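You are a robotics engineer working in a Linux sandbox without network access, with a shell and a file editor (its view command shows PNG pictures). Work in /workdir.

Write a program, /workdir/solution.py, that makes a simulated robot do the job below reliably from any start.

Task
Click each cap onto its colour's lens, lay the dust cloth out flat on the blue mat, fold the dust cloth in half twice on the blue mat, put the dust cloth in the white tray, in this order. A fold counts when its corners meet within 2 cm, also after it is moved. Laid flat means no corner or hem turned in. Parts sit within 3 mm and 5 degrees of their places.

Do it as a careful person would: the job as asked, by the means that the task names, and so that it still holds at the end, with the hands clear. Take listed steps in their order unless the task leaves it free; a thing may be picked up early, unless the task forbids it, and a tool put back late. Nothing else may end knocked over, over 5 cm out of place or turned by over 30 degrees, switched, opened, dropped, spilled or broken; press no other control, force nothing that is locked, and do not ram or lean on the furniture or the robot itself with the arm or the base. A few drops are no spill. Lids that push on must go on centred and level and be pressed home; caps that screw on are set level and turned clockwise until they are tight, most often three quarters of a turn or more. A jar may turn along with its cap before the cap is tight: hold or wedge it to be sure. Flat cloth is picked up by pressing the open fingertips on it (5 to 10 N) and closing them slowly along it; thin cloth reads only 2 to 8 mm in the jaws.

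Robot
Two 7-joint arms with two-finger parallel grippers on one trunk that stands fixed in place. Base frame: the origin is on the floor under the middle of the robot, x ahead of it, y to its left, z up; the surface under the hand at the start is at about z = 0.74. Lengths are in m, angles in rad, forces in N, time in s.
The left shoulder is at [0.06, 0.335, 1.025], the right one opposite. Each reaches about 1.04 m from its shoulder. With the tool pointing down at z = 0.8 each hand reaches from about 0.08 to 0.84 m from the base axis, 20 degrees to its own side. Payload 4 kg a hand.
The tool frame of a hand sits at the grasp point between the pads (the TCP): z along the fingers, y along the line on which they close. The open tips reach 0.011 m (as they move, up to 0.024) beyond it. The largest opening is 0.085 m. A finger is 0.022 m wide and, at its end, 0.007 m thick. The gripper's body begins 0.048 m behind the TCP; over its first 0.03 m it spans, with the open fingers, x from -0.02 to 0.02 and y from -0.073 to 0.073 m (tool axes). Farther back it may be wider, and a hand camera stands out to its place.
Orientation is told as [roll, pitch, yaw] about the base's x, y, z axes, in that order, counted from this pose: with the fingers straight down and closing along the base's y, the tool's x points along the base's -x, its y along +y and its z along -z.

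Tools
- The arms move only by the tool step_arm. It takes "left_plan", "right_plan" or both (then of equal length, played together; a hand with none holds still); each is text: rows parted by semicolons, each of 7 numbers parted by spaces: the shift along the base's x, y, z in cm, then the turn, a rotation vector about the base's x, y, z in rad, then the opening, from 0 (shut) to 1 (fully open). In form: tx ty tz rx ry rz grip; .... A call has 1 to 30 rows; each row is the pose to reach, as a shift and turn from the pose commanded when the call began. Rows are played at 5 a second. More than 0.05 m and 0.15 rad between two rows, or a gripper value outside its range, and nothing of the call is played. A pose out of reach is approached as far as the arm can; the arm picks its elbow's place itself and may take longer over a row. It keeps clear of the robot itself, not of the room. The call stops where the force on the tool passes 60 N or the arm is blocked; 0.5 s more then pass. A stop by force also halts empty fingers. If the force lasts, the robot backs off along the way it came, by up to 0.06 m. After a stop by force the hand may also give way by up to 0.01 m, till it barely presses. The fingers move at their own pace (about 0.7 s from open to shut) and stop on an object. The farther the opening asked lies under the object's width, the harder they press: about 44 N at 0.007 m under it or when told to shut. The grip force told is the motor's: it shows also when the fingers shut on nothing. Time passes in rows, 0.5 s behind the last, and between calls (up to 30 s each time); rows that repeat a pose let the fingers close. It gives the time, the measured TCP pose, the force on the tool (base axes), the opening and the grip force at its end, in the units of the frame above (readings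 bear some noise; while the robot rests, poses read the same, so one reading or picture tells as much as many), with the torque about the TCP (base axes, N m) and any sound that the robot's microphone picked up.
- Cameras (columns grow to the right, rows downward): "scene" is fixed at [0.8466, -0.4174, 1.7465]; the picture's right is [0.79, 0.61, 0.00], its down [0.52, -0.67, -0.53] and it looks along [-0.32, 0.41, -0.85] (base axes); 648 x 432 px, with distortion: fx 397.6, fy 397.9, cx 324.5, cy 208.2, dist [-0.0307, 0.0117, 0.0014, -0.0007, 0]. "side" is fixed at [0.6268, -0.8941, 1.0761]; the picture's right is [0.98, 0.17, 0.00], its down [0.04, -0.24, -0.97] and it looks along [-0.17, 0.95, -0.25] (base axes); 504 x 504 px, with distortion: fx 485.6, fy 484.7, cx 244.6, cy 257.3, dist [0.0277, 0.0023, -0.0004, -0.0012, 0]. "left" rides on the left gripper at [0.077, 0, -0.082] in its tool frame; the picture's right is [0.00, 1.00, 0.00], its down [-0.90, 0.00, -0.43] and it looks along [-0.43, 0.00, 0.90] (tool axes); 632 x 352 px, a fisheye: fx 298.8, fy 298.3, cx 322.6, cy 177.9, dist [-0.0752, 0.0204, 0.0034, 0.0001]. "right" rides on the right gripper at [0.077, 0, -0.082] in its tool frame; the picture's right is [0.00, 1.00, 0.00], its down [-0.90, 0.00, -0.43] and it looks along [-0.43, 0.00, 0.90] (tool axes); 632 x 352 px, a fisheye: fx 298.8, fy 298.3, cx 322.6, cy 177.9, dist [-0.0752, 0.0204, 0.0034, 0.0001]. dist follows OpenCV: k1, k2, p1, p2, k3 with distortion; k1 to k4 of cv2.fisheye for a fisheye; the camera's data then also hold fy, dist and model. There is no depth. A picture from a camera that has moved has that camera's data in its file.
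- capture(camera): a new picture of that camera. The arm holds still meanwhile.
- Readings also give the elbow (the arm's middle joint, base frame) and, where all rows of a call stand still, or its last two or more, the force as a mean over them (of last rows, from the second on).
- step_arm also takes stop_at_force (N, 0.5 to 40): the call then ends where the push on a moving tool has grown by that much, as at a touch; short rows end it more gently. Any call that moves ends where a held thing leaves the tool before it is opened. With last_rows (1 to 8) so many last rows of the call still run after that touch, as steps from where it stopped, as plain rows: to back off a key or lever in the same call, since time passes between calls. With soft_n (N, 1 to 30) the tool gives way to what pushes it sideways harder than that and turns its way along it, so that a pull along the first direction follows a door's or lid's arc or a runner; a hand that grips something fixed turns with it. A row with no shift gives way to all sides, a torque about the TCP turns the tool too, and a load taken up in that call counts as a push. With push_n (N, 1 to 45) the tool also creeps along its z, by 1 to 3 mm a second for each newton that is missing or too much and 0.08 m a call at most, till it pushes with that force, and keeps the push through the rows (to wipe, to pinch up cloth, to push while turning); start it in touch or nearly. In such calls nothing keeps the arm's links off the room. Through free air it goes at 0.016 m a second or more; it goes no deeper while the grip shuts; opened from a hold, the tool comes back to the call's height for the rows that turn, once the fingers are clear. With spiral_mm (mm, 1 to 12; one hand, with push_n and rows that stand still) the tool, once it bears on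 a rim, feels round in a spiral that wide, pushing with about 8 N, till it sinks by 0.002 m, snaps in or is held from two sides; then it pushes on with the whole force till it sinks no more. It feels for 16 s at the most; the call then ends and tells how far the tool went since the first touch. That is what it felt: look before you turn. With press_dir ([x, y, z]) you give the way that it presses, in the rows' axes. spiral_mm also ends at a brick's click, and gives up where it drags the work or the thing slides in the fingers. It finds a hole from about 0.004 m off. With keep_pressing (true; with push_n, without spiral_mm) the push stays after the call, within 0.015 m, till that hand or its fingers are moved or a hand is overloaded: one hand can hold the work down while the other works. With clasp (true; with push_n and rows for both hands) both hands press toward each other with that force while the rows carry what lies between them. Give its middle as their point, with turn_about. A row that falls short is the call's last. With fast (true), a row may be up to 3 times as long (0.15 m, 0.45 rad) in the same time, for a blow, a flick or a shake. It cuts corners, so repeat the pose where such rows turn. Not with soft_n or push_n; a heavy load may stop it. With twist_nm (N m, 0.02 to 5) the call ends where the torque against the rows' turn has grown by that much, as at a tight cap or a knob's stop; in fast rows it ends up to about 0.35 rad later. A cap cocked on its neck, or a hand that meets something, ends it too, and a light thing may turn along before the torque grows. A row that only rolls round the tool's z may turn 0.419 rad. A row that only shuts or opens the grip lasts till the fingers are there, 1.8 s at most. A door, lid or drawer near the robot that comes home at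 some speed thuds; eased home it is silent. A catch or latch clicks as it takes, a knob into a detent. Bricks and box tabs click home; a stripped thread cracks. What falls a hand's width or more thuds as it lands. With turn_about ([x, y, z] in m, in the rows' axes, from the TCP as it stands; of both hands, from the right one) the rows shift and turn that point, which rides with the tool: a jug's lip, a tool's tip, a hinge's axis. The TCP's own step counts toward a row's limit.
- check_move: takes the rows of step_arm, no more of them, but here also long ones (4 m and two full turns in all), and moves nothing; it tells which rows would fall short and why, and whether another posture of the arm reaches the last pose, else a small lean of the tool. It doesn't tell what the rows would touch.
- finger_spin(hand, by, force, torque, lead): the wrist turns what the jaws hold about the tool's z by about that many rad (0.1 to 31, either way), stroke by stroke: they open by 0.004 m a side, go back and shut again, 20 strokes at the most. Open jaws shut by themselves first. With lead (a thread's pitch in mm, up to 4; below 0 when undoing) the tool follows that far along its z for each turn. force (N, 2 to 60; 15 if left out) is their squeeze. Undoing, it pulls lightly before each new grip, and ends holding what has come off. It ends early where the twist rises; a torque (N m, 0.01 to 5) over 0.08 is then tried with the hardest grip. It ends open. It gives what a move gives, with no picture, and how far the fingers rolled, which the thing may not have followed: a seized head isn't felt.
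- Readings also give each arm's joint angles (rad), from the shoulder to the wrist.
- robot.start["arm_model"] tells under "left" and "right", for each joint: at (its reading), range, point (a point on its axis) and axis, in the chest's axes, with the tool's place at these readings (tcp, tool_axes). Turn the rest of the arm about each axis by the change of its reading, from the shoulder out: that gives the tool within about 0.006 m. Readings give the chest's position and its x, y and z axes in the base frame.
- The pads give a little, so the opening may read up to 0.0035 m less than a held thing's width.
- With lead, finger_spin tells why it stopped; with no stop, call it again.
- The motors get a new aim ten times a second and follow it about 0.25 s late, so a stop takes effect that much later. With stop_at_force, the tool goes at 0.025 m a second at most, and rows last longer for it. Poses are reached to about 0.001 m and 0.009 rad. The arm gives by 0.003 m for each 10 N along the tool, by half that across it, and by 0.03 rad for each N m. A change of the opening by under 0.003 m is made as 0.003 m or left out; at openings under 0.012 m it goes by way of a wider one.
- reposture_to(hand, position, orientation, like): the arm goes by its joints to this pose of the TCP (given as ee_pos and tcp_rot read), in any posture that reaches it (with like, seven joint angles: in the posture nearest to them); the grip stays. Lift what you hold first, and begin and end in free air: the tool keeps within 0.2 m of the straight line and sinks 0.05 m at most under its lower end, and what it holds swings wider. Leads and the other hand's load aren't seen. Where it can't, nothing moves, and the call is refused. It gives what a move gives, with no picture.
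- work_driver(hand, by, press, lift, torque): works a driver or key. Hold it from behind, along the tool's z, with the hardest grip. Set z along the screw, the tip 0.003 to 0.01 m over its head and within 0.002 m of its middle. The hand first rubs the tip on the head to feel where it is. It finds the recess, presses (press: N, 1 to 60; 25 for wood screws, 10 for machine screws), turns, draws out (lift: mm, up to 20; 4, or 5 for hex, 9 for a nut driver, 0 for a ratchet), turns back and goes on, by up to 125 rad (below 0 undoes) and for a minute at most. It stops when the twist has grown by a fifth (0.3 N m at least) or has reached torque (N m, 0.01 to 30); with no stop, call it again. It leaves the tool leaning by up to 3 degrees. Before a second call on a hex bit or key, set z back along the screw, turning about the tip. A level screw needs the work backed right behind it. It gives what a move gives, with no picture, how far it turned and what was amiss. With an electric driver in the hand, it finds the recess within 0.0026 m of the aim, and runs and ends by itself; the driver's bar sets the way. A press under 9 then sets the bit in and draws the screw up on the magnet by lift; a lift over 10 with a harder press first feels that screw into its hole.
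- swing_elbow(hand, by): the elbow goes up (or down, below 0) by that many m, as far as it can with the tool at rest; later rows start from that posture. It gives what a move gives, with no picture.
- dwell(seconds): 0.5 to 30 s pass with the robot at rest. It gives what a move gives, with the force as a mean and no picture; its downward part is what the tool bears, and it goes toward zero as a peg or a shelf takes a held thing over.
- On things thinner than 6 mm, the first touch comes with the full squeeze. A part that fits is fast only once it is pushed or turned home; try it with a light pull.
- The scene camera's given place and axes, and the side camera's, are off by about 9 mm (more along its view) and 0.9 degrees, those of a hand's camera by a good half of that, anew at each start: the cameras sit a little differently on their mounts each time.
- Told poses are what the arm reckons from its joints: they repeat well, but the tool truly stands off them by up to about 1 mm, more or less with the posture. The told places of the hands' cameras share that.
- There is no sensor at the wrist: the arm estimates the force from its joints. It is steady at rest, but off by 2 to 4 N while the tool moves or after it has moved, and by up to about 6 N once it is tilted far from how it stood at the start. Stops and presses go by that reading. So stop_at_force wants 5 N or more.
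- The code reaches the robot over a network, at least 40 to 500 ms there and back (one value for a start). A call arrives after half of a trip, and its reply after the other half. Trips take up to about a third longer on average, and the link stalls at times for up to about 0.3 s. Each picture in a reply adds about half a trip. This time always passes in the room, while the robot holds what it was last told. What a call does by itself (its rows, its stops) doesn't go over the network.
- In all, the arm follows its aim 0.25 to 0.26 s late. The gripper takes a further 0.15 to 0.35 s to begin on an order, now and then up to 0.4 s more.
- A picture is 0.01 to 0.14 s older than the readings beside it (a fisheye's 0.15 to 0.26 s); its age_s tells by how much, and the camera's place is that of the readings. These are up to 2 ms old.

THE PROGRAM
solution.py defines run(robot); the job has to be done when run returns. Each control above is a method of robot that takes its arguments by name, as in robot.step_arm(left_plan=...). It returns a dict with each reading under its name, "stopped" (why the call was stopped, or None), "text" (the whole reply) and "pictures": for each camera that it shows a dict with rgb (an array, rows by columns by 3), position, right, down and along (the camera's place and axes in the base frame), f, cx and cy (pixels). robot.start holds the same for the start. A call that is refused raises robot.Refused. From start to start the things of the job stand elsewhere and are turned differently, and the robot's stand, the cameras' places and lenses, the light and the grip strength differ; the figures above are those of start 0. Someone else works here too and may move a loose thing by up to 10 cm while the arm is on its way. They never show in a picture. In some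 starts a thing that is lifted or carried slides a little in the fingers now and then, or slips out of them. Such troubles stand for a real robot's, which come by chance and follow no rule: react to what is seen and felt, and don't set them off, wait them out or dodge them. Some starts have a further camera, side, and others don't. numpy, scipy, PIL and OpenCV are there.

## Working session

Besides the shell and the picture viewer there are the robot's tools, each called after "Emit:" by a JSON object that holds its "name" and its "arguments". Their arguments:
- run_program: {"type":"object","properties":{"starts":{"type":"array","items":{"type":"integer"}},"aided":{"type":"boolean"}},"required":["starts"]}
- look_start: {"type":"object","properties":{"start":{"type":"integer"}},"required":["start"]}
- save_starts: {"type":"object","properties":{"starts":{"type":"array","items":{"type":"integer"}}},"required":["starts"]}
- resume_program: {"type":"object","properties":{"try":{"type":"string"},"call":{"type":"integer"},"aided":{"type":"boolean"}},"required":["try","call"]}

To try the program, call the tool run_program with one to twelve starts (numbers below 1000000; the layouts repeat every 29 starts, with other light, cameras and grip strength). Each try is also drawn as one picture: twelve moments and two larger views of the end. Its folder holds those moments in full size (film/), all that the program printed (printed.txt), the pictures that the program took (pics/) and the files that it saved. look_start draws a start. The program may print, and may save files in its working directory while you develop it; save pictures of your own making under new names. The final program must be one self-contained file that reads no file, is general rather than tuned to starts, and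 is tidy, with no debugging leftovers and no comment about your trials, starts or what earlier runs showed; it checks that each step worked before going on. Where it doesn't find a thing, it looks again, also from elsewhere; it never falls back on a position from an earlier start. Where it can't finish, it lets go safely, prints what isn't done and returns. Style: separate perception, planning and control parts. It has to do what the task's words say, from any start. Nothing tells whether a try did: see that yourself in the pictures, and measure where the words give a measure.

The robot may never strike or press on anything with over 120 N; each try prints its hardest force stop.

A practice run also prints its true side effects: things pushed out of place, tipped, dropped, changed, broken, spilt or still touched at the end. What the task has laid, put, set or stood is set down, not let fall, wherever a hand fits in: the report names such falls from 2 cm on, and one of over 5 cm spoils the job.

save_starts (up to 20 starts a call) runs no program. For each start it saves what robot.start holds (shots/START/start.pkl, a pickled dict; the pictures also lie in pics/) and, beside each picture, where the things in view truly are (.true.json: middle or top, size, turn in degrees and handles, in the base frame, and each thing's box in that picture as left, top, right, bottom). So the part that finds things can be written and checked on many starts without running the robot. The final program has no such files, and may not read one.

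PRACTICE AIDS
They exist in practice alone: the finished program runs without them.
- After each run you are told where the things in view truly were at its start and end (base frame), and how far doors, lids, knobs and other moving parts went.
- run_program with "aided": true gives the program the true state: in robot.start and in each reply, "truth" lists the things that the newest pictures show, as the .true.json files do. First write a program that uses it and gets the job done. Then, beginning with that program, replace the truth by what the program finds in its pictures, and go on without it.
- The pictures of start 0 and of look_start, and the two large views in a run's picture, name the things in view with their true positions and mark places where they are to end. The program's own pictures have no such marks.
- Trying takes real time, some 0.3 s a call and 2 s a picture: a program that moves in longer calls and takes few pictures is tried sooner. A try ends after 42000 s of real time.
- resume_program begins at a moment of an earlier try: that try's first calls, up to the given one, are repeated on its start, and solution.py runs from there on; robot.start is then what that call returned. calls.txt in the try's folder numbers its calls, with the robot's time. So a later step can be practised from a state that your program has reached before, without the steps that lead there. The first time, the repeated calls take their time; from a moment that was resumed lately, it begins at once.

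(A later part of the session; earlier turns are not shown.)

```bash
cd /workdir && cat src/16_cloth.py && sed -n 1,270p src/24_clothplan.py
```

```text
# ---------------------------------------------------------------------------
# Perception: the cloth
# ---------------------------------------------------------------------------

CLOTH_SIZE = np.array([0.398, 0.298])
HALF_SIZE = CLOTH_SIZE / [2, 1]
QUARTER_SIZE = CLOTH_SIZE / 2
HALF_PLAY = 0.006
QUARTER_PLAY = 0.013
MOST_GATHERED = 0.058
# A corner of an outline: the azimuths of its edges, counter-clockwise ahead and behind, how far from square it is,
# and whether it is to lead the cloth away from the robot (1) or toward it (-1).
Corner = namedtuple("Corner", "xy ahead behind flaw way", defaults=[1])


def cloth_and_bare(view, mat):
    """The pixels that show the cloth, and those that show what it lies on. On the mat, all that is warm is cloth."""
    rows, columns = view.hsv.shape[:2]
    coarse = view.on_level(view.bearings(np.mgrid[2:columns:4, 2:rows:4].T), MAT_Z)
    on_mat = cv2.resize(mat.outside(coarse).reshape(-1, (columns + 1) // 4), (columns, rows)) < -0.006
    blue = view.paint("mat")
    lit = view.hsv[..., 2] > 0.7 * np.median(np.append(view.hsv[..., 2][blue & on_mat], 0.4))
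    white = (view.hsv[..., 1] < 0.15) & (view.brightness > 0.8)
    table = (view.paint("table") | white) & (view.hsv[..., 1] < 0.33) & ~on_mat
    return view.paint("cloth") | view.paint("warm") & on_mat & lit, (blue | table) & lit


def cloth_rim(view, mat):
    """The exact points where a view shows the cloth ending on what it lies on."""
    cloth, bare = cloth_and_bare(view, mat)
    pixels = view.edges("cloth")
    pixels = pixels[within(grown(cloth, 3) & grown(bare, 4), pixels)]
    return view.on_level(view.bearings(pixels), MAT_Z + 0.002)


def evenly_pleated(view, mat, xy, outward):
    """Whether a pinch on a long edge has gathered just one pleat, and that at the middle, as far as the cloth's ends show."""
    rim = cloth_rim(view, mat)
    out, along = Rectangle(0, 0, outward, 0, 0).axes @ (rim[mat.outside(rim) < -0.015] - xy).T
    ends = [along[(np.abs(out + 0.035) < 0.02) & (way * along > 0.08)] for way in (1, -1)]
    DEBUG["ends"] = [np.median(end) for end in ends if len(end)]  # DEV
    if min(map(len, ends)) <= 5:
        return True
    reaches = [abs(np.median(end)) for end in ends]
    return np.ptp(reaches) < 0.016 and sum(reaches) > CLOTH_SIZE[0] - MOST_GATHERED


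def lower_corner(view, mat, near, axes):
    """Where an edge of the lying cloth ends, also in shadow, or None. The axes point inward: across the edge, and along it."""
    red, _, blue = np.moveaxis(view.smooth, -1, 0)
    warmth = (red - blue) / (red + blue + 0.05)
    mat_warmth, mat_red = (np.median(np.append(level[view.paint("mat")], 0)) for level in (warmth, red))
    cloth, bare = (warmth > mat_warmth + 0.3) & (red > 0.7 * mat_red), warmth < mat_warmth + 0.08
    pixels = edges(warmth, 0.2)
    pixels = pixels[within(grown(cloth, 3) & grown(grown(bare, -1), 4), pixels)]
    rim = view.on_level(view.bearings(pixels), MAT_Z + 0.003)
    rim = (rim[mat.outside(rim) < -0.005] - near) @ axes.T
    x, y = rim[np.all(np.abs(rim - [0, 0.02]) < [0.035, 0.065], axis=1)].T
    if len(x) < 50:
        return None
    inward, slope = fit(lambda values: x - values[0] - values[1] * y, [0, 0], [0.02, 0.2], narrowing(0.02, 0.001))
    along = y[np.abs(x - inward - slope * y) < 0.005]
    if len(along) < 40:
        return None
    end = along.min() + 0.002
    return near + [inward + slope * end, end] @ axes


class Outline:
    """The cloth's outline from above, as some views agree on it."""

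    def __init__(self, views, mat):
        self.mat = mat
        self.chart = chart = Chart(mat.middle - [0.36, 0.42], mat.middle + [0.26, 0.62], 0.002)
        drawn = np.max([chart.draw(view, np.dstack(cloth_and_bare(view, mat)), MAT_Z) for view in views], 0)
        found = patches(grown(grown((drawn[..., 0] > 0.3) & (drawn[..., 1] < 0.8), -1), 1), 1500)
        if not found:
            raise Trouble("the cloth is not in sight")
        self.mask = ndimage.binary_fill_holes(grown(grown(found[0], 2), -2))
        self.area = self.mask.sum() * chart.cell ** 2
        self.depths = chart.cell * np.where(self.mask, ndimage.distance_transform_edt(self.mask) - 0.5,
                                            0.5 - ndimage.distance_transform_edt(~self.mask))
        cells = max(cv2.findContours(np.uint8(self.mask), cv2.RETR_EXTERNAL, cv2.CHAIN_APPROX_NONE)[0], key=len)
        self.border = evenly(chart.place(cells[:, 0, ::-1]), chart.cell)
        rim = np.vstack([cloth_rim(view, mat) for view in views])
        self.rim = rim[np.abs(self.depth(rim)) < 0.005]

    def depth(self, xy):
        """How far points lie inside the outline; below 0 outside."""
        charted = np.clip(xy, self.chart.xy[1, 1], self.chart.xy[-2, -2])
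        return self.chart.read(self.depths, charted) - np.linalg.norm(xy - charted, axis=-1)

    def corners(self):
        """The outline's points that may be corners of the cloth, in counter-clockwise order."""
        ahead, behind = (np.roll(self.border, shift, 0) - self.border for shift in (-10, 10))
        angles = (np.arctan2(*behind.T[::-1]) - np.arctan2(*ahead.T[::-1])) % (2 * np.pi)
        sharpest = (angles == ndimage.minimum_filter1d(angles, 17, mode="wrap")) & (angles < 2.25)
        found = []
        for index in np.nonzero(sharpest)[0]:
            sides = [line_through(self.border[(index + way * np.arange(3, 15)) % len(angles)]) for way in (1, -1)]
            (first, ahead, bent), (second, behind, more_bent) = sides
            share = np.linalg.lstsq(np.array([ahead, -behind]).T, second - first, rcond=None)[0][0]
            xy = first + share * ahead
            if np.linalg.norm(xy - self.border[index]) > 0.008:
                xy = self.border[index]
            skew = abs(wrap(azimuth(behind) - azimuth(ahead) - np.pi / 2))
            found.append(Corner(xy, azimuth(ahead), azimuth(behind), skew + 200 * (bent + more_bent)))
        return found

    def sheet(self, size, guess=None, beyond=0.0):
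        """The rectangle of about this size that fits the part of the outline beyond some x."""
        guess = guess or Rectangle.around(self.border)
        rim = self.rim[self.rim[:, 0] > beyond]
        return Rectangle(*fit(lambda values: Rectangle(*values).outside(rim), [*guess[:3], *size],
                              [0.02, 0.02, 0.1, 0.01, 0.01], narrowing(0.02, 0.002)))

    def corner_near(self, xy, radius, flaw=9.0):
        """The squarest corner near a place, or None."""
        near = [corner for corner in self.corners() if np.linalg.norm(corner.xy - xy) < radius and corner.flaw < flaw]
        return min(near, key=lambda corner: corner.flaw, default=None)

    def least_spans(self, corners):
        """The least length and the least width between facing points of the edges that join four corners."""
        count = len(self.border)
        ends = [np.linalg.norm(self.border - xy, axis=1).argmin() for xy in corners]
        sides = [self.border[np.int32(first + np.linspace(0.04, 0.96, 24) * ((last - first) % count)) % count]
                 for first, last in zip(ends, np.roll(ends, -1))]
        return np.array([np.linalg.norm(sides[k] - sides[k + 2][::-1], axis=1).min() for k in (1, 0)])

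    def flat_corners(self):
        """The cloth's corners if it lies flat on the mat, lengthwise, with nothing turned in; else None."""
        corners = [self.corner_near(xy, 0.025, 0.55) for xy in self.sheet(CLOTH_SIZE).corners]
        DEBUG["flat"] = ["%.2f" % k.flaw if k else "-" for k in corners]  # DEV
        if None in corners:
            return None
        corners = np.array([corner.xy for corner in corners])
        DEBUG["flat"] += [self.least_spans(corners), self.mat.outside(corners).max()]  # DEV
        flat = np.all(self.least_spans(corners) > CLOTH_SIZE - [0.008, 0.012]) and self.mat.outside(corners).max() < 0.002
        return corners if flat else None

    def fits(self, sheet, size, play, beyond=0.0):
        """Whether, within some play, a sheet fitted to the outline has the size that it should and nothing juts out from it."""
        off = sheet.outside(self.rim[self.rim[:, 0] > beyond])
        DEBUG["fits"] = (np.array(sheet[3:]) - size, np.percentile(off, [2, 10, 50, 90, 98]), len(off))  # DEV
        return len(off) > 50 and np.all(np.abs(sheet[3:] - size) < play) and np.percentile(off, 96) < play

    def matches(self, view, xy, radius):
        """Whether a later view, also one from close by, shows the cloth round a place as it was."""
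        cloth, bare = (mask[::4, ::4].ravel() for mask in cloth_and_bare(view, self.mat))
        rays = view.bearings(np.argwhere(np.ones(view.hsv[::4, ::4, 0].shape))[:, ::-1] * 4)
        depths = [self.depth(view.on_level(rays, MAT_Z + height)) for height in (0, 0.01, 0.02, 0.03)]
        near = np.linalg.norm(view.on_level(rays, MAT_Z) - xy, axis=1) < radius
        wrong = cloth & (np.max(depths, 0) < -0.007) | bare & (depths[0] > 0.007)
        DEBUG["match"] = "%.3f" % ((wrong & near).sum() / ((cloth | bare) & near).sum())  # DEV
        return (wrong & near).sum() < 0.03 * ((cloth | bare) & near).sum()


def evenly(loop, spacing):
    """A closed line smoothed, turned counter-clockwise and evenly spaced."""
    loop = ndimage.gaussian_filter1d(loop, 1, axis=0, mode="wrap")
    if cv2.contourArea(np.float32(loop), oriented=True) < 0:
        loop = loop[::-1]
    loop = np.vstack([loop, loop[:1]])
    way = np.append(0, np.cumsum(np.linalg.norm(np.diff(loop, axis=0), axis=1)))
    return np.column_stack([np.interp(np.arange(0, way[-1], spacing), way, values) for values in loop.T])


def line_through(points):
    """The middle of some points, their direction from the first to the last, and their scatter across it."""
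    middle = points.mean(0)
    _, spreads, (way, _) = np.linalg.svd(points - middle)
    return middle, way * np.sign(way @ (points[-1] - points[0])), spreads[1] / np.sqrt(len(points))


# ---------------------------------------------------------------------------
# Planning: where to take hold of the cloth
# ---------------------------------------------------------------------------

CORNER_INSET = np.array([0.02, 0.013])
CORNER_OPENING = 0.45
MOST_DOUBT = 4.5
# A pinch on the lying cloth: the fingers close at xy, along the edge there.
Nip = namedtuple("Nip", "xy yaw tilt opening")


def overview_pose(hand, mat):
    return Pose(np.array([mat.x - 0.06, mat.y + SIDE[hand] * 0.16, TABLE_Z + 0.33]), tool(SIDE[hand] * np.pi / 2, -0.25), 1)


def aside_pose(hand, mat):
    return Pose(np.array([mat.x - 0.2, SIDE[hand] * 0.45, TABLE_Z + 0.28]), tool(SIDE[hand] * np.pi / 2), 1)


def looking_pose(xy, yaw, height):
    """The pose whose camera looks down on a place, clear of the fingers."""
    return Pose(point(xy + 0.054 * heading(yaw), TABLE_Z + height), tool(yaw, -0.25), 1)


def tray_poses(mat):
    """For each hand, a pose from which its camera sees the table to the left of the mat."""
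    beside = mat.middle + [-0.03, mat.width / 2 + 0.14]
    return {"left": looking_pose(beside, np.pi / 2, 0.3),
            "right": tips_at("right", beside - [0.06, 0.28], 0.27, tool(np.pi / 2, 0.15), 1)}


def nip_at(hand, xy, yaw, opening):
    """The pinch in reach, both fingertips level, that tilts and turns least from a yaw; None where there is none."""
    options = [(turned, tilt) for turned in (0, -0.17, 0.17, -0.35, 0.35) for tilt in np.arange(-0.75, 0.31, 0.025)]
    for turned, tilt in sorted(options, key=lambda option: 0.35 * abs(option[0]) + abs(option[1])):
        nip = Nip(xy, yaw + turned, tilt, opening)
        if wrist_distance(hand, *nip_pose(nip, 0.04)[:2]) <= WRIST_REACH + 0.005:
            return nip
    return None


def nip_pose(nip, height):
    """The pose with the fingers' lowest edges at a height over the pinch."""
    R = tool(nip.yaw, nip.tilt)
    past = FINGER_HALF_WIDTH * np.clip(nip.tilt / 0.3, -1, 1) * np.cos(nip.tilt) * heading(nip.yaw)
    edge = FINGER_HALF_WIDTH * abs(np.sin(nip.tilt))
    return Pose(point(nip.xy + past, MAT_Z + height + edge) - TIP_AHEAD * R[:, 2], R, nip.opening)


def workable(mat, xy):
    """Whether a hand can come down on a place, clear of the table's edge, the lenses and what stands behind the mat."""
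    ahead, left = xy - mat.middle
    return -mat.length / 2 < ahead < mat.length / 2 - 0.045 and left + mat.width / 2 > (0.06 if ahead > 0.04 else -0.02)


def corner_edges(hand, corner):
    """The azimuths of the edge that trails from a held corner, and of the one that leads to the other hand."""
    return (corner.ahead, corner.behind)[::SIDE[hand] * corner.way]


def corner_nip(hand, corner):
    """The pinch at a corner, and the turn that brings its trailing edge in line with the way on to the mat."""
    trailing = corner_edges(hand, corner)[0]
    xy = corner.xy + CORNER_INSET @ [heading(trailing), heading(trailing + SIDE[hand] * corner.way * np.pi / 2)]
    swing = wrap((np.pi if corner.way > 0 else 0) - trailing)

    def room(nip):
        first = winding(hand, nip_pose(nip, 0))
        last = winding(hand, Pose(np.array([0.6, SIDE[hand] * 0.13, 0.85]), tool(nip.yaw + swing), 0))
        return min(abs(wrap(first)), abs(wrap(last)), 0.5) - max(nip.tilt, 0) - 9 * (abs(last - first + swing) > np.pi) - 0.01 * first

    nips = [nip for way in (1, -1) if (nip := nip_at(hand, xy, trailing + way * np.pi / 2, CORNER_OPENING))]
    if not nips:
        return None
    nip = max(nips, key=room)
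    return nip._replace(tilt=min(nip.tilt, -0.3)) if hand == "left" else nip, swing


def can_hold(pair, mat):
    """Whether both hands reach their corners, the left one while the right one has its own."""
    if not all(corner_nip(hand, pair[hand]) for hand in HANDS):
        return False
    plan = SpreadPlan(pair, mat)
    return all(hand_gap(nip_pose(plan.nips["left"], height), plan.making_room("right")) > 0.004 for height in (0, 0.05, 0.14))


def short_edge(outline, mat):
    """The two corners, by hand, that most likely end one short edge of the cloth and can be held uncrossed, or None.

    Near ones are preferred, as an edge that has trailed over the table's edge lies clean.
    """
    corners = [corner for corner in outline.corners() if workable(mat, corner.xy)]
    pairs = []
    for left, right, way in product(corners, corners, (1, -1)):
        pair = {"left": left._replace(way=way), "right": right._replace(way=way)}
        span, across = np.linalg.norm(left.xy - right.xy), azimuth(left.xy - right.xy)
        twist = sum(abs(wrap(corner_edges(hand, pair[hand])[1] - across - np.pi * (hand == "left"))) for hand in HANDS)
        crossed = max(0, abs(wrap(across - np.pi / 2)) - 1.6)
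        stunted = max(0, 0.25 - span) * max(0, 0.6 - twist)
        doubt = left.flaw + right.flaw + twist + 5 * crossed + 40 * stunted + 0.3 * (way < 0) + left.xy[0] + right.xy[0]
        if 0.11 < span < CLOTH_SIZE[1] + 0.015 and doubt < MOST_DOUBT and can_hold(pair, mat):
            pairs.append((doubt, len(pairs), pair))
    DEBUG["pairs"] = ["%.2f%s" % (p[0], "f" * (p[2]["left"].way < 0)) for p in sorted(pairs)]  # DEV
    return min(pairs)[2] if pairs else None


# ---------------------------------------------------------------------------
# Planning: ways for the held cloth
# ---------------------------------------------------------------------------

SPAN_SLACK = 0.003
# The held edge's stops (ahead of the mat's front, height, lean) on its way from the robot (1) or toward it (-1).
SPREAD_STOPS = {
    1: [(0.03, 0.36, -0.2), (-0.045, 0.36, -0.25), (-0.045, 0.3, -0.3), (0.025, 0.28, -0.15),
        (0.265, 0.06, 0.25), (0.425, 0.035, 0.3), (0.415, 0.007, 0.3)],
    -1: [(0.2, 0.4, 0.2), (0.4, 0.42, 0.7), (0.41, 0.37, 0.7), (0.36, 0.31, 0.6),
         (0.17, 0.06, 0.1), (0.03, 0.035, -0.25), (0.045, 0.007, -0.25)]}


class SpreadPlan:
    """Hangs the cloth by two corners and draws it on to the mat: over the table's edge, or from the far side."""

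    def __init__(self, corners, mat):
        self.nips, self.swings = ({hand: corner_nip(hand, corners[hand])[k] for hand in HANDS} for k in (0, 1))
        self.origin = np.array([mat.x - mat.length / 2, np.clip(0, mat.y - 0.04, mat.y + 0.04)])
        self.across = azimuth(corners["left"].xy - corners["right"].xy)
        self.half_span = CLOTH_SIZE[1] / 2 - CORNER_INSET[1] - SPAN_SLACK
        self.way = corners["left"].way
        self.stops = SPREAD_STOPS[self.way]

    def making_room(self, hand):
        """Where the hand that has its corner waits, leaning away from the other corner."""
        nip = self.nips[hand]
        toward = self.across + (np.pi if hand == "left" else 0)
        return tips_at(hand, nip.xy, 0.03, leaned(tool(nip.yaw), toward, 0.45))

    def stretch(self, poses):
        """The hands drawn apart as they are, till a whole edge would be straight between them."""
        way = point(tips_of(poses["left"]) - tips_of(poses["right"]), 0)
        more = (self.half_span + SPAN_SLACK) * unit(way) - way / 2
        return [{hand: pose._replace(p=pose.p + SIDE[hand] * more) for hand, pose in poses.items()}]

    def note_span(self, poses):
        self.half_span = np.linalg.norm((tips_of(poses["left"]) - tips_of(poses["right"]))[:2]) / 2 - SPAN_SLACK

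    def both(self, ahead, height, lean, grip=0.0, share=1.0, slack=0.0):
        across = heading(np.pi / 2 + (1 - share) * wrap(self.across - np.pi / 2))
        return {hand: tips_at(hand, self.origin + [ahead, 0] + SIDE[hand] * (self.half_span - slack) * across, height,
                              leaned(tool(self.nips[hand].yaw + share * self.swings[hand]), 0, lean), grip)
                for hand in HANDS}

    def hang(self):
        return [self.both(0.13, 0.18, 0, share=0.6, slack=0.005), *(self.both(*stop) for stop in self.stops[:2])]

    def lay(self):
        """Ends with a small step back, so that the leading hem does not roll under."""
        return [self.both(*stop) for stop in self.stops[2:]]

    def release(self):
        """Leaves onward, so that a hem which stands up between the fingers falls outward."""
        ahead, _, lean = self.stops[-1]
        return [self.both(ahead + self.way * onward, height, lean, 0.3) for onward, height in ((0.025, 0.018), (0.03, 0.05))]


def loose_end(outline, mat, toward):
    """A hand, and its pinch on the part of the cloth that juts out farthest toward an azimuth."""
    inner = outline.chart.xy[outline.depths > min(0.02, 0.7 * outline.depths.max())]
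    for xy in inner[np.argsort(-inner @ heading(toward))][::50]:
        hand = "left" if xy[1] > mat.y else "right"
        if workable(mat, xy - 0.02) and workable(mat, xy) and (nip := nip_at(hand, xy, SIDE[hand] * np.pi / 2, CORNER_OPENING)):
            return hand, nip
    raise Trouble("no part of the cloth is in reach")


def trailing_way(hand, pose, mat):
    """Lets the cloth hang out from one hand, and trails it down across the mat."""
    R = tool(azimuth(-pose.R[:, 0]))
    stops = [(0.7 * (tips_of(pose)[:2] - mat.middle), 0.4), ([-0.17, -0.15 * SIDE[hand]], 0.46), ([0.1, 0.15 * SIDE[hand]], 0.015)]
    return [{hand: tips_at(hand, mat.middle + xy, height, R)} for xy, height in stops]


def unfolding(half, mat):
    """The right hand's pinch on the upper half, and the way that turns it over and draws the cloth in from the table's edge."""
    nip = nip_at("right", half.middle - 0.06 * half.axes[0], half.yaw - np.pi / 2, CORNER_OPENING)
    stops = [(half.middle + 0.02 * half.axes[0], 0.12), (half.middle + 0.15 * half.axes[0], 0.13),
             ([mat.x + 0.12, half.y + 0.04], 0.04), ([mat.x + 0.175, half.y + 0.03], 0.012)]
    return nip, [{"right": tips_at("right", xy, height, tool(nip.yaw))} for xy, height in stops]


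def stroke(hand, start, end):
    """The shut fingertips' places at the two ends of a slide."""
    nip = nip_at(hand, max(start, end, key=lambda xy: np.linalg.norm(xy - SHOULDER[hand][:2])), np.pi, 0)
    if nip is None:
        raise Trouble("a corner is out of reach")
    return [nip._replace(xy=xy, tilt=min(nip.tilt, -0.3)) for xy in (start, end)]


def drawing_strokes(outline, mat):
    """Strokes that draw the cloth by two corners to the mat's free end: it gets taut, and what is turned under rolls out."""
    sheet = outline.sheet(CLOTH_SIZE)
    end = 1 if sheet.x < mat.x else -1
    goal = np.array([mat.x + end * (mat.length / 2 - 0.012), np.clip(sheet.y, mat.y - 0.07, mat.y + 0.07)])
    strokes = {}
    for hand in HANDS:
        outward = np.array([end, SIDE[hand]])
        corner, inset = outline.border[np.argmax(outline.border @ (outward @ sheet.axes))], 0.013 * outward @ sheet.axes
        strokes[hand] = stroke(hand, corner - inset, goal + [0, SIDE[hand] * (CLOTH_SIZE[1] / 2 + 0.004)] - inset)
    return strokes


EDGE_INSET = 0.018
EDGE_OPENING = 0.5
FOLD_YAW = np.radians(20)
OVERHANG = 0.033


class FirstFoldPlan:
    """Lifts the cloth by the middles of its long edges, so that it hangs in halves, and lays it down aslant.

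    The two left corners end up just over the table's edge, where a finger can get under both.
    """

    def __init__(self, outline, corners, mat, table_edge):
        near_right, far_right, far_left, near_left = corners
        self.nips = {}
        for hand, near, far in (("left", near_left, far_left), ("right", near_right, far_right)):
            middle, yaw = (near + far) / 2, azimuth(far - near) + SIDE[hand] * np.pi / 2
            self.nips[hand] = nip_at(hand, middle + (outline.depth(middle) - EDGE_INSET) * heading(yaw), yaw, EDGE_OPENING)
        self.half_span = np.linalg.norm(self.nips["left"].xy - self.nips["right"].xy) / 2 - 0.001
        overhanging = np.array([table_edge - OVERHANG, min(0.15, mat.y + 0.17)])
        self.goal = Rectangle(*(overhanging + HALF_SIZE * [0.5, -0.5] @ Rectangle(0, 0, FOLD_YAW, 0, 0).axes), FOLD_YAW, *HALF_SIZE)

    def both(self, ahead, height, lean, grip=0.0):
        crease = self.goal.length / 2 - 0.0235 + ahead
        return {hand: tips_at(hand, self.goal.middle + np.array([crease, SIDE[hand] * self.half_span]) @ self.goal.axes, height,
                              leaned(tool(FOLD_YAW + SIDE[hand] * np.pi / 2), FOLD_YAW, -lean), grip) for hand in HANDS}

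    def hang(self):
        return [self.both(0, 0.2, 0.1), self.both(-0.27, 0.2, 0.25), self.both(-0.26, 0.14, 0.25)]

    def lay(self):
        return [self.both(-0.056, 0.04, 0.3), self.both(0, 0.01, 0.45)]

    def release(self):
        return [{"right": self.both(0.025, 0.05, 0.45, 0.3)["right"]}]


SCOOP_INSET = 0.016
SCOOP_LEAN = 1.35
SCOOP_OPENING = 0.72
SCOOP_LOSS = 0.0135
SCOOP_CLEARANCE = 0.008


class Scoop:
    """Takes the layers that hang over the table's edge at a place of their hem: one finger comes up from below."""

    def __init__(self, hand, hem, yaw, table_edge, lean=SCOOP_LEAN):
        self.hand, self.yaw, self.lean, self.along = hand, yaw, lean, heading(yaw)
        self.overhang = (table_edge - SCOOP_CLEARANCE - hem[0]) / self.along[0]
        self.spot = hem + self.overhang * self.along

    def axes(self, lean, roll=0.0):
        return turn(self.yaw * UP) @ leaned(tool(np.pi / 2 - roll), 0, lean)

    def lower_finger_at(self, back, z, R=None, grip=SCOOP_OPENING):
        R = self.axes(SCOOP_LEAN) if R is None else R
        upward = R[:, 1] * np.sign(R[2, 1])
```

```bash
cd /workdir && ls src && wc -l src/* solution.py && cat src/50_clothjob.py
```

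```text
00_head.py
10_see.py
12_table.py
14_caps.py
15_fallen.py
16_cloth.py
18_tray.py
20_kin.py
21_survey.py
22_capplan.py
24_clothplan.py
30_arms.py
35_site.py
40_capjob.py
50_clothjob.py
60_run.py
90_dev.py
    75 src/00_head.py
    94 src/10_see.py
   132 src/12_table.py
   176 src/14_caps.py
    82 src/15_fallen.py
   174 src/16_cloth.py
    51 src/18_tray.py
   120 src/20_kin.py
    33 src/21_survey.py
   119 src/22_capplan.py
   401 src/24_clothplan.py
   133 src/30_arms.py
    42 src/35_site.py
   305 src/40_capjob.py
   356 src/50_clothjob.py
    28 src/60_run.py
    98 src/90_dev.py
  2262 solution.py
  4681 total


# ---------------------------------------------------------------------------
# Control: the cloth
# ---------------------------------------------------------------------------

PLEAT_WIDTHS = (0.00175, 0.0045)
STACK_WIDTHS = (0.0035, 0.008)
CLOTH_TRIES = 16


class ClothWork:
    """Both hands spread the cloth, fold it twice and put it in the tray."""

    def __init__(self, arms, site):
        self.arms, self.site, self.mat = arms, site, site.mat
        self.tray = self.half = self.folded = None
        self.folds = 0
        self.spreads = 0
        self.shakes = 0

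    def finish(self):
        """Goes on from wherever a trouble has left the cloth; gives the steps that are left undone."""
        for _ in range(CLOTH_TRIES):
            try:
                if self.folds < 2:
                    self.fold_again(self.fold_once(*self.lay_flat()))
                self.stow()
                return []
            except SETBACKS as trouble:
                print(f"cloth: {trouble}")
                log("TROUBLE", trouble); log_cloth(self.arms, "then")  # DEV
                self.let_go()
        return ["folding the cloth"] * (self.folds < 2) + ["putting the cloth in the tray"]

    def lift(self, hands, height):
        self.arms.follow([{hand: pose._replace(p=pose.p + height * UP) for hand in hands if (pose := self.arms.pose(hand))}])

    def rise(self):
        """Lifts the hands that are near the table."""
        low = [hand for hand in HANDS if self.arms.pose(hand).p[2] < TABLE_Z + 0.12]
        if low:
            self.lift(low, 0.07)

    def slip_off(self, hand):
        """Opens a hand and draws it back along its fingers."""
        pose = self.arms.pose(hand)
        pose = pose._replace(grip=max(pose.grip, 0.3))
        back = pose._replace(p=pose.p - 0.045 * pose.R[:, 2])
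        self.arms.follow([{hand: pose}, {hand: back}, {hand: back._replace(p=point(back.p, max(back.p[2], TABLE_Z + 0.16)))}])

    def part_hands(self):
        poses = self.arms.poses()
        if hand_gap(*poses.values()) < 0.03:
            apart = unit(point(balls(poses["left"]).mean(0) - balls(poses["right"]).mean(0), 0))
            self.arms.follow([{hand: pose._replace(p=pose.p + 0.02 * (SIDE[hand] * apart + UP)) for hand, pose in poses.items()}])

    def let_go(self):
        """Sets down what the hands hold, and takes them clear, as far as each of these moves succeeds."""
        with suppress(Trouble):
            self.part_hands()
        aloft = [hand for hand in HANDS if self.arms.holds(hand) and tips_of(self.arms.pose(hand))[2] > MAT_Z + 0.05][:1]
        others = sorted((hand for hand in HANDS if hand not in aloft), key=lambda hand: -SIDE[hand] * self.arms.pose(hand).p[1])
        for move, hands in ((self.slip_off, others), (self.step_aside, others), (self.trail, aloft)):
            for hand in hands:
                with suppress(Trouble):
                    move(hand)

    def step_aside(self, hand):
        """Comes back from among the tall things first, as a move by the joints may swing wide."""
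        pose = self.arms.pose(hand)
        if pose.p[0] > self.mat.x - 0.1:
            self.arms.travel({hand: Pose(np.array([self.mat.x - 0.15, pose.p[1], TABLE_Z + 0.28]), tool(azimuth(-pose.R[:, 0])), 1)})
        self.arms.reposture(hand, aside_pose(hand, self.mat))

    def trail(self, hand):
        self.arms.follow(trailing_way(hand, self.arms.pose(hand), self.mat), step=0.035)
        self.slip_off(hand)
        self.folds = 0

    def carry(self, ways, step):
        """Moves the held cloth, and checks that the hands still have it."""
        self.arms.follow(ways, step=step)
        if not all(self.arms.holds(hand) for hand in ways[0]):
            raise Trouble("it has left the fingers")

    def look_over(self):
        """Lifts both hands over the mat and takes their pictures."""
        self.rise()
        self.arms.travel({hand: overview_pose(hand, self.mat) for hand in HANDS})
        views = self.arms.look(*HANDS)
        log_cloth(self.arms, "overview")  # DEV
        return views

    def overview(self):
        """The cloth's outline; where it is not on the mat, or has been on its way to the tray, it is looked for there too."""
        views = self.look_over()
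        if self.tray is None:
            with suppress(Trouble):
                return Outline(views, self.mat)
        return Outline(views + self.look_at_tray(), self.mat)

    def press_along(self, strokes, outline, radius):
        """Presses the fingertips on the cloth, if it still lies as it did, and keeps them pressed through some poses."""
        starts = {hand: poses[0] for hand, poses in strokes.items()}
        self.arms.travel({hand: pose._replace(p=pose.p + 0.046 * UP) for hand, pose in starts.items()})
        self.arms.follow([starts], stop_at_force=15)
        if not all(outline.matches(view, tips_of(pose)[:2], radius) for view, pose in zip(self.arms.look(*starts), starts.values())):
            log(" match", DEBUG["match"])  # DEV
            raise Trouble("it has been moved")
        self.arms.play({hand: [pose._replace(p=pose.p + self.arms.pose(hand).p - poses[0].p) for pose in poses]
                        for hand, poses in strokes.items()}, push_n=9, press_dir=DOWNWARD)

    def pinch(self, nips, outline, radius):
        self.press_along({hand: [nip_pose(nip, 0.004)._replace(grip=share * nip.opening) for share in (1, 1, 0, 0)]
                          for hand, nip in nips.items()}, outline, radius)
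        self.lift(nips, 0.025)
        log(" pinch", DEBUG["match"], [rel_near(self.arms, hand) for hand in nips])  # DEV

    def has_pleat(self, hand):
        return PLEAT_WIDTHS[0] < self.arms.width(hand) < PLEAT_WIDTHS[1]

    def unpinch(self, nips):
        """Sets the pleats down and opens the fingers along the cloth, which smooths them out."""
        self.arms.follow([{hand: nip_pose(nip, 0.003)._replace(grip=0) for hand, nip in nips.items()}])
        self.arms.play({hand: [self.arms.pose(hand)._replace(grip=share * nip.opening) for share in (0, 0, 1)]
                        for hand, nip in nips.items()}, push_n=5, press_dir=DOWNWARD)
        self.lift(nips, 0.04)

    def take_corner(self, hand, corner):
        """Looks at a corner from close by and pinches it, anew after each miss; gives the corner as it was taken."""
        nip = corner_nip(hand, corner)[0]
        for attempt in range(5):
            self.arms.travel({hand: nip_pose(nip, 0.14)._replace(grip=1)})
            outline = Outline(self.arms.look(hand), self.mat)
            was = corner.xy  # DEV
            seen = outline.corner_near(corner.xy, 0.04)
            if seen and corner_nip(hand, seen._replace(way=corner.way)):
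                corner = seen._replace(way=corner.way)
            elif abs(outline.depth(nip.xy) - 0.015) > 0.013:
                self.spreads += 1
                raise Trouble("a corner is not where it was")
            k = true_corners(self.arms, 0); log(" corner", hand, "%.2f" % corner.flaw, "moved", corner.xy - was, "err", k is not None and min(corner.xy - k[:, :2], key=np.linalg.norm))  # DEV
            nip = corner_nip(hand, corner)[0]
            self.pinch({hand: nip}, outline, 0.05)
            if self.has_pleat(hand) or attempt >= 2 and self.arms.holds(hand):
                return corner
            self.unpinch({hand: nip})
        raise Trouble("the fingers got no hold of a corner")

    def spread(self, corners):
        self.spreads += 1
        if hand_gap(self.arms.pose("left"), nip_pose(corner_nip("right", corners["right"])[0], 0.14)) < 0.1:
            self.arms.travel({"left": aside_pose("left", self.mat)})
        corners["right"] = self.take_corner("right", corners["right"])
        self.arms.follow([{"right": SpreadPlan(corners, self.mat).making_room("right")}])
        corners["left"] = self.take_corner("left", corners["left"])
        plan = SpreadPlan(corners, self.mat)
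        self.lift(HANDS, 0.05)
        self.arms.follow(plan.stretch(self.arms.poses()), stop_at_force=8)
        plan.note_span(self.arms.poses())
        log(" span", plan.half_span, [self.arms.force(hand) / 1000 for hand in HANDS])  # DEV
        self.carry(plan.hang(), 0.04)
        self.arms.follow(plan.lay(), step=0.025)
        log(" laid", [rel_near(self.arms, hand) for hand in HANDS])  # DEV
        self.arms.follow(plan.release(), step=0.012)

    def pick_up(self, hand, nip, outline):
        self.arms.travel({other: aside_pose(other, self.mat) for other in HANDS if other != hand})
        for _ in range(2):
            self.pinch({hand: nip}, outline, 0.05)
            if self.arms.holds(hand):
                return
        raise Trouble("the fingers closed on nothing")

    def unfold(self, outline):
        nip, way = unfolding(self.half, self.mat)
        self.half = None
        if outline.depth(nip.xy) > 0.01:
            self.pick_up("right", nip, outline)
            self.arms.follow(way, step=0.03)
            self.slip_off("right")
            self.folds = 0

    def shake_out(self, outline):
        """Undoes folds and tangles, each time from another side, so that other corners show."""
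        hand, nip = loose_end(outline, self.mat, -2.0 + 2.4 * self.shakes)
        self.shakes += 1
        self.pick_up(hand, nip, outline)
        self.trail(hand)
        self.spreads = 0

    def slide(self, strokes):
        """Presses the shut fingertips on the cloth and slides it over the mat."""
        self.arms.travel({hand: nip_pose(start, 0.05) for hand, (start, _) in strokes.items()})
        self.arms.follow([{hand: nip_pose(start, 0.004) for hand, (start, _) in strokes.items()}])
        shares = (0, 0, *np.linspace(0, 1, 11))
        self.arms.play({hand: [between(nip_pose(start, 0.004), nip_pose(end, 0.004), share) for share in shares]
                        for hand, (start, end) in strokes.items()}, push_n=6, press_dir=DOWNWARD)
        log(" slide", [(a.xy, b.xy - a.xy) for a, b in strokes.values()])  # DEV
        self.lift(strokes, 0.03)

    def lay_flat(self):
        """Works on the cloth till it lies flat; gives its outline and its corners."""
        smoothed = 0
        for _ in range(10):
            outline = self.overview()
            corners = outline.flat_corners()
            log("flat?", corners is not None, DEBUG["flat"], "area %.3f" % (outline.area / CLOTH_SIZE.prod()))  # DEV
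            if corners is not None and (smoothed or not self.spreads):
                self.folds = self.spreads = 0
                return outline, corners
            smoothed = smoothed + 1 if outline.area > 0.9 * CLOTH_SIZE.prod() and smoothed < 2 else 0
            if smoothed:
                self.slide(drawing_strokes(outline, self.mat))
            elif self.half:
                self.unfold(outline)
            elif self.folds == 0 and self.spreads < 4 and (corners := short_edge(outline, self.mat)):
                log("spread", DEBUG["pairs"][:3], [k.xy for k in corners.values()])  # DEV
                self.spread(corners)
            else:
                self.shake_out(outline)
        raise Trouble("it does not lie flat")

    def pinch_middles(self, nips, outline):
        """Pinches the middles of edges, and checks that as much cloth lies on either side of each hand."""
        self.pinch(nips, outline, 0.2)
        for view, hand in zip(self.arms.look(*nips), nips):
            even = evenly_pleated(view, self.mat, tips_of(self.arms.pose(hand))[:2], nips[hand].yaw)
            log(" off", hand, even, DEBUG["ends"], "t", self.arms.reading["time_s"], "true", true_ends(self.arms, hand), "tips", *tips_of(self.arms.pose(hand))[:2], nips[hand].yaw)  # DEV
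            if not (even and self.has_pleat(hand)):
                self.unpinch(nips)
                raise Trouble("the fingers missed the middle of an edge")

    def fold_once(self, outline, corners):
        """Leaves the left hand on the crease; gives the rectangle of the halved cloth."""
        plan = FirstFoldPlan(outline, corners, self.mat, self.site.table_edge)
        self.pinch_middles(plan.nips, outline)
        self.folds = 1
        self.carry(plan.hang(), 0.03)
        self.carry(plan.lay(), 0.025)
        self.half = plan.goal
        self.arms.follow(plan.release(), step=0.03)
        self.lift(["right"], 0.08)
        self.arms.travel({"right": looking_pose(plan.goal.middle - 0.03 * plan.goal.axes[1], FOLD_YAW + np.pi, 0.26)})
        return self.halved(plan.goal)

    def halved(self, goal):
        outline, beyond = Outline(self.arms.look("right"), self.mat), self.site.table_edge + 0.005
        half = outline.sheet(HALF_SIZE, goal, beyond)
        log_cloth(self.arms, "half"); log("half", np.array(half), outline.fits(half, HALF_SIZE, HALF_PLAY, beyond), DEBUG["fits"])  # DEV
        if not outline.fits(half, HALF_SIZE, HALF_PLAY, beyond):
            raise Trouble("the first fold is askew")
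        return half

    def scoop_up(self, plan):
        first, *others = plan.approach()
        self.arms.travel(first)
        self.arms.follow(others)
        self.arms.follow(plan.scoop.close(), step=0.006)
        log(" scoop overhang", plan.scoop.overhang, rel_near(self.arms, plan.scoop.hand))  # DEV

    def fold_again(self, half):
        plan = SecondFoldPlan(half, self.mat, self.site.table_edge)
        self.arms.reposture("right", plan.above_corners(), WRIST_BENT_BACK)
        self.arms.follow(plan.approach())
        self.arms.follow(plan.scoop.close(), step=0.006)
        log(" scoop overhang", plan.scoop.overhang, rel_near(self.arms, plan.scoop.hand))  # DEV
        if not self.has_pleat("right"):
            raise Trouble("the fingers did not get both corners")
        self.half = None
        plan.note_holds({hand: tips_of(self.arms.pose(hand))[:2] for hand in HANDS})
        self.carry(plan.hang(), 0.03)
        self.carry(plan.lay(), 0.02)
        for ahead in (0.09, 0.04):
            self.carry(plan.back(ahead), 0.02)
            seen = {hand: lower_corner(view, self.mat, plan.lower[hand], plan.end.axes * [[-SIDE[hand]], [-1]])
                    for hand, view in zip(HANDS, self.arms.look(*HANDS))}
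            log_stack(self.arms, "seen " + _fmt([xy if xy is None else xy - plan.lower[hand] for hand, xy in seen.items()]), plan.end)  # DEV
            plan.note_corners(seen)
        DEBUG["end"] = plan.end  # DEV
        self.arms.follow(plan.land(), step=0.015)
        for hand in ("right", "left"):
            self.arms.follow(plan.release(hand), step=0.03)
        self.folds, self.folded = 2, plan.goal
        self.lift(HANDS, 0.08)

    def quartered(self, outline):
        """The rectangle of the twice folded cloth, turned about as it was last."""
        guess = Rectangle.around(outline.border)
        self.folded = outline.sheet(QUARTER_SIZE, guess._replace(yaw=self.folded.yaw + wrap(guess.yaw - self.folded.yaw, np.pi / 2)))
        log("folded", np.array(self.folded), "area %.3f" % (4 * outline.area / np.prod(CLOTH_SIZE)), outline.fits(self.folded, QUARTER_SIZE, QUARTER_PLAY), DEBUG["fits"])  # DEV
        if not outline.fits(self.folded, QUARTER_SIZE, QUARTER_PLAY):
            self.folds = 1
            raise Trouble("the second fold is askew")
        return self.folded

    def note_tray(self, hand, view):
        """Keeps the tray's place if a view confirms enough of its outline; tells whether it does."""
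        tray, confirmed = find_tray(view, self.site.mats[hand])
        log("tray", hand, tray and np.array(tray), confirmed, truth(self.arms.reading).get("white tray", {}).get("top"))  # DEV
        if confirmed > 0.65:
            self.tray = tray
        return confirmed > 0.65

    def look_at_tray(self):
        """The left hand's view of the tray; the right one looks too where that is not enough to tell its place."""
        views = []
        for hand, other in (HANDS, HANDS[::-1]):
            self.arms.travel({other: aside_pose(other, self.mat)})
            self.arms.travel({hand: tray_poses(self.mat)[hand]})
            views += self.arms.look(hand)
            if self.note_tray(hand, views[-1]):
                break
        if self.tray is None:
            raise Trouble("the tray is not in sight")
        self.arms.travel({"right": aside_pose("right", self.mat)})
        return views[:1]

    def shift(self, stroke, outline):
        self.press_along(stroke, outline, 0.15)
        self.lift(stroke, 0.06)

    def lay_in_tray(self, folded, outline):
        plan = StowPlan(folded, self.mat, self.site.table_edge)
        gaps(self.arms, "before", folded.yaw)  # DEV
        self.shift(plan.to_edge(), outline)
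        self.folded = plan.goal
        gaps(self.arms, "drawn", STOW_YAW); log_stack(self.arms, "at", Rectangle(*plan.goal.corners[3], STOW_YAW, 0, 0)); k = true_corners(self.arms, 0); log("  z", k is not None and k[:, 2] - TABLE_Z)  # DEV
        self.scoop_up(plan)
        gaps(self.arms, "scooped", STOW_YAW)  # DEV
        if not STACK_WIDTHS[0] < self.arms.width("left") < STACK_WIDTHS[1]:
            raise Trouble("the fingers did not get all four corners")
        self.carry(plan.hang() + plan.carry(self.tray), 0.035)
        self.note_tray("left", self.arms.look("left")[0])
        self.carry(plan.lay(self.tray), 0.025)
        self.arms.follow(plan.release(self.tray))
        self.rise()

    def stow(self):
        """Goes on till the cloth is seen folded and all inside the tray."""
        views = self.look_over()
        log_stack(self.arms, "released", DEBUG["end"])  # DEV
        views += self.look_at_tray()
        for _ in range(4):
            outline = Outline(views, self.mat)
            folded = self.quartered(outline)
            gaps(self.arms, "stow", self.tray.yaw); log("in tray", self.tray.outside(outline.border).max())  # DEV
            if self.tray.outside(outline.border).max() < -0.003:
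                return
            if self.tray.outside(folded.middle) < 0:
                self.shift(shifting(folded, self.tray, folded.axes @ (self.tray.middle - folded.middle) / 2), outline)
            else:
                self.lay_in_tray(folded, outline)
            views = self.look_at_tray()
        raise Trouble("it is not all inside the tray")
```

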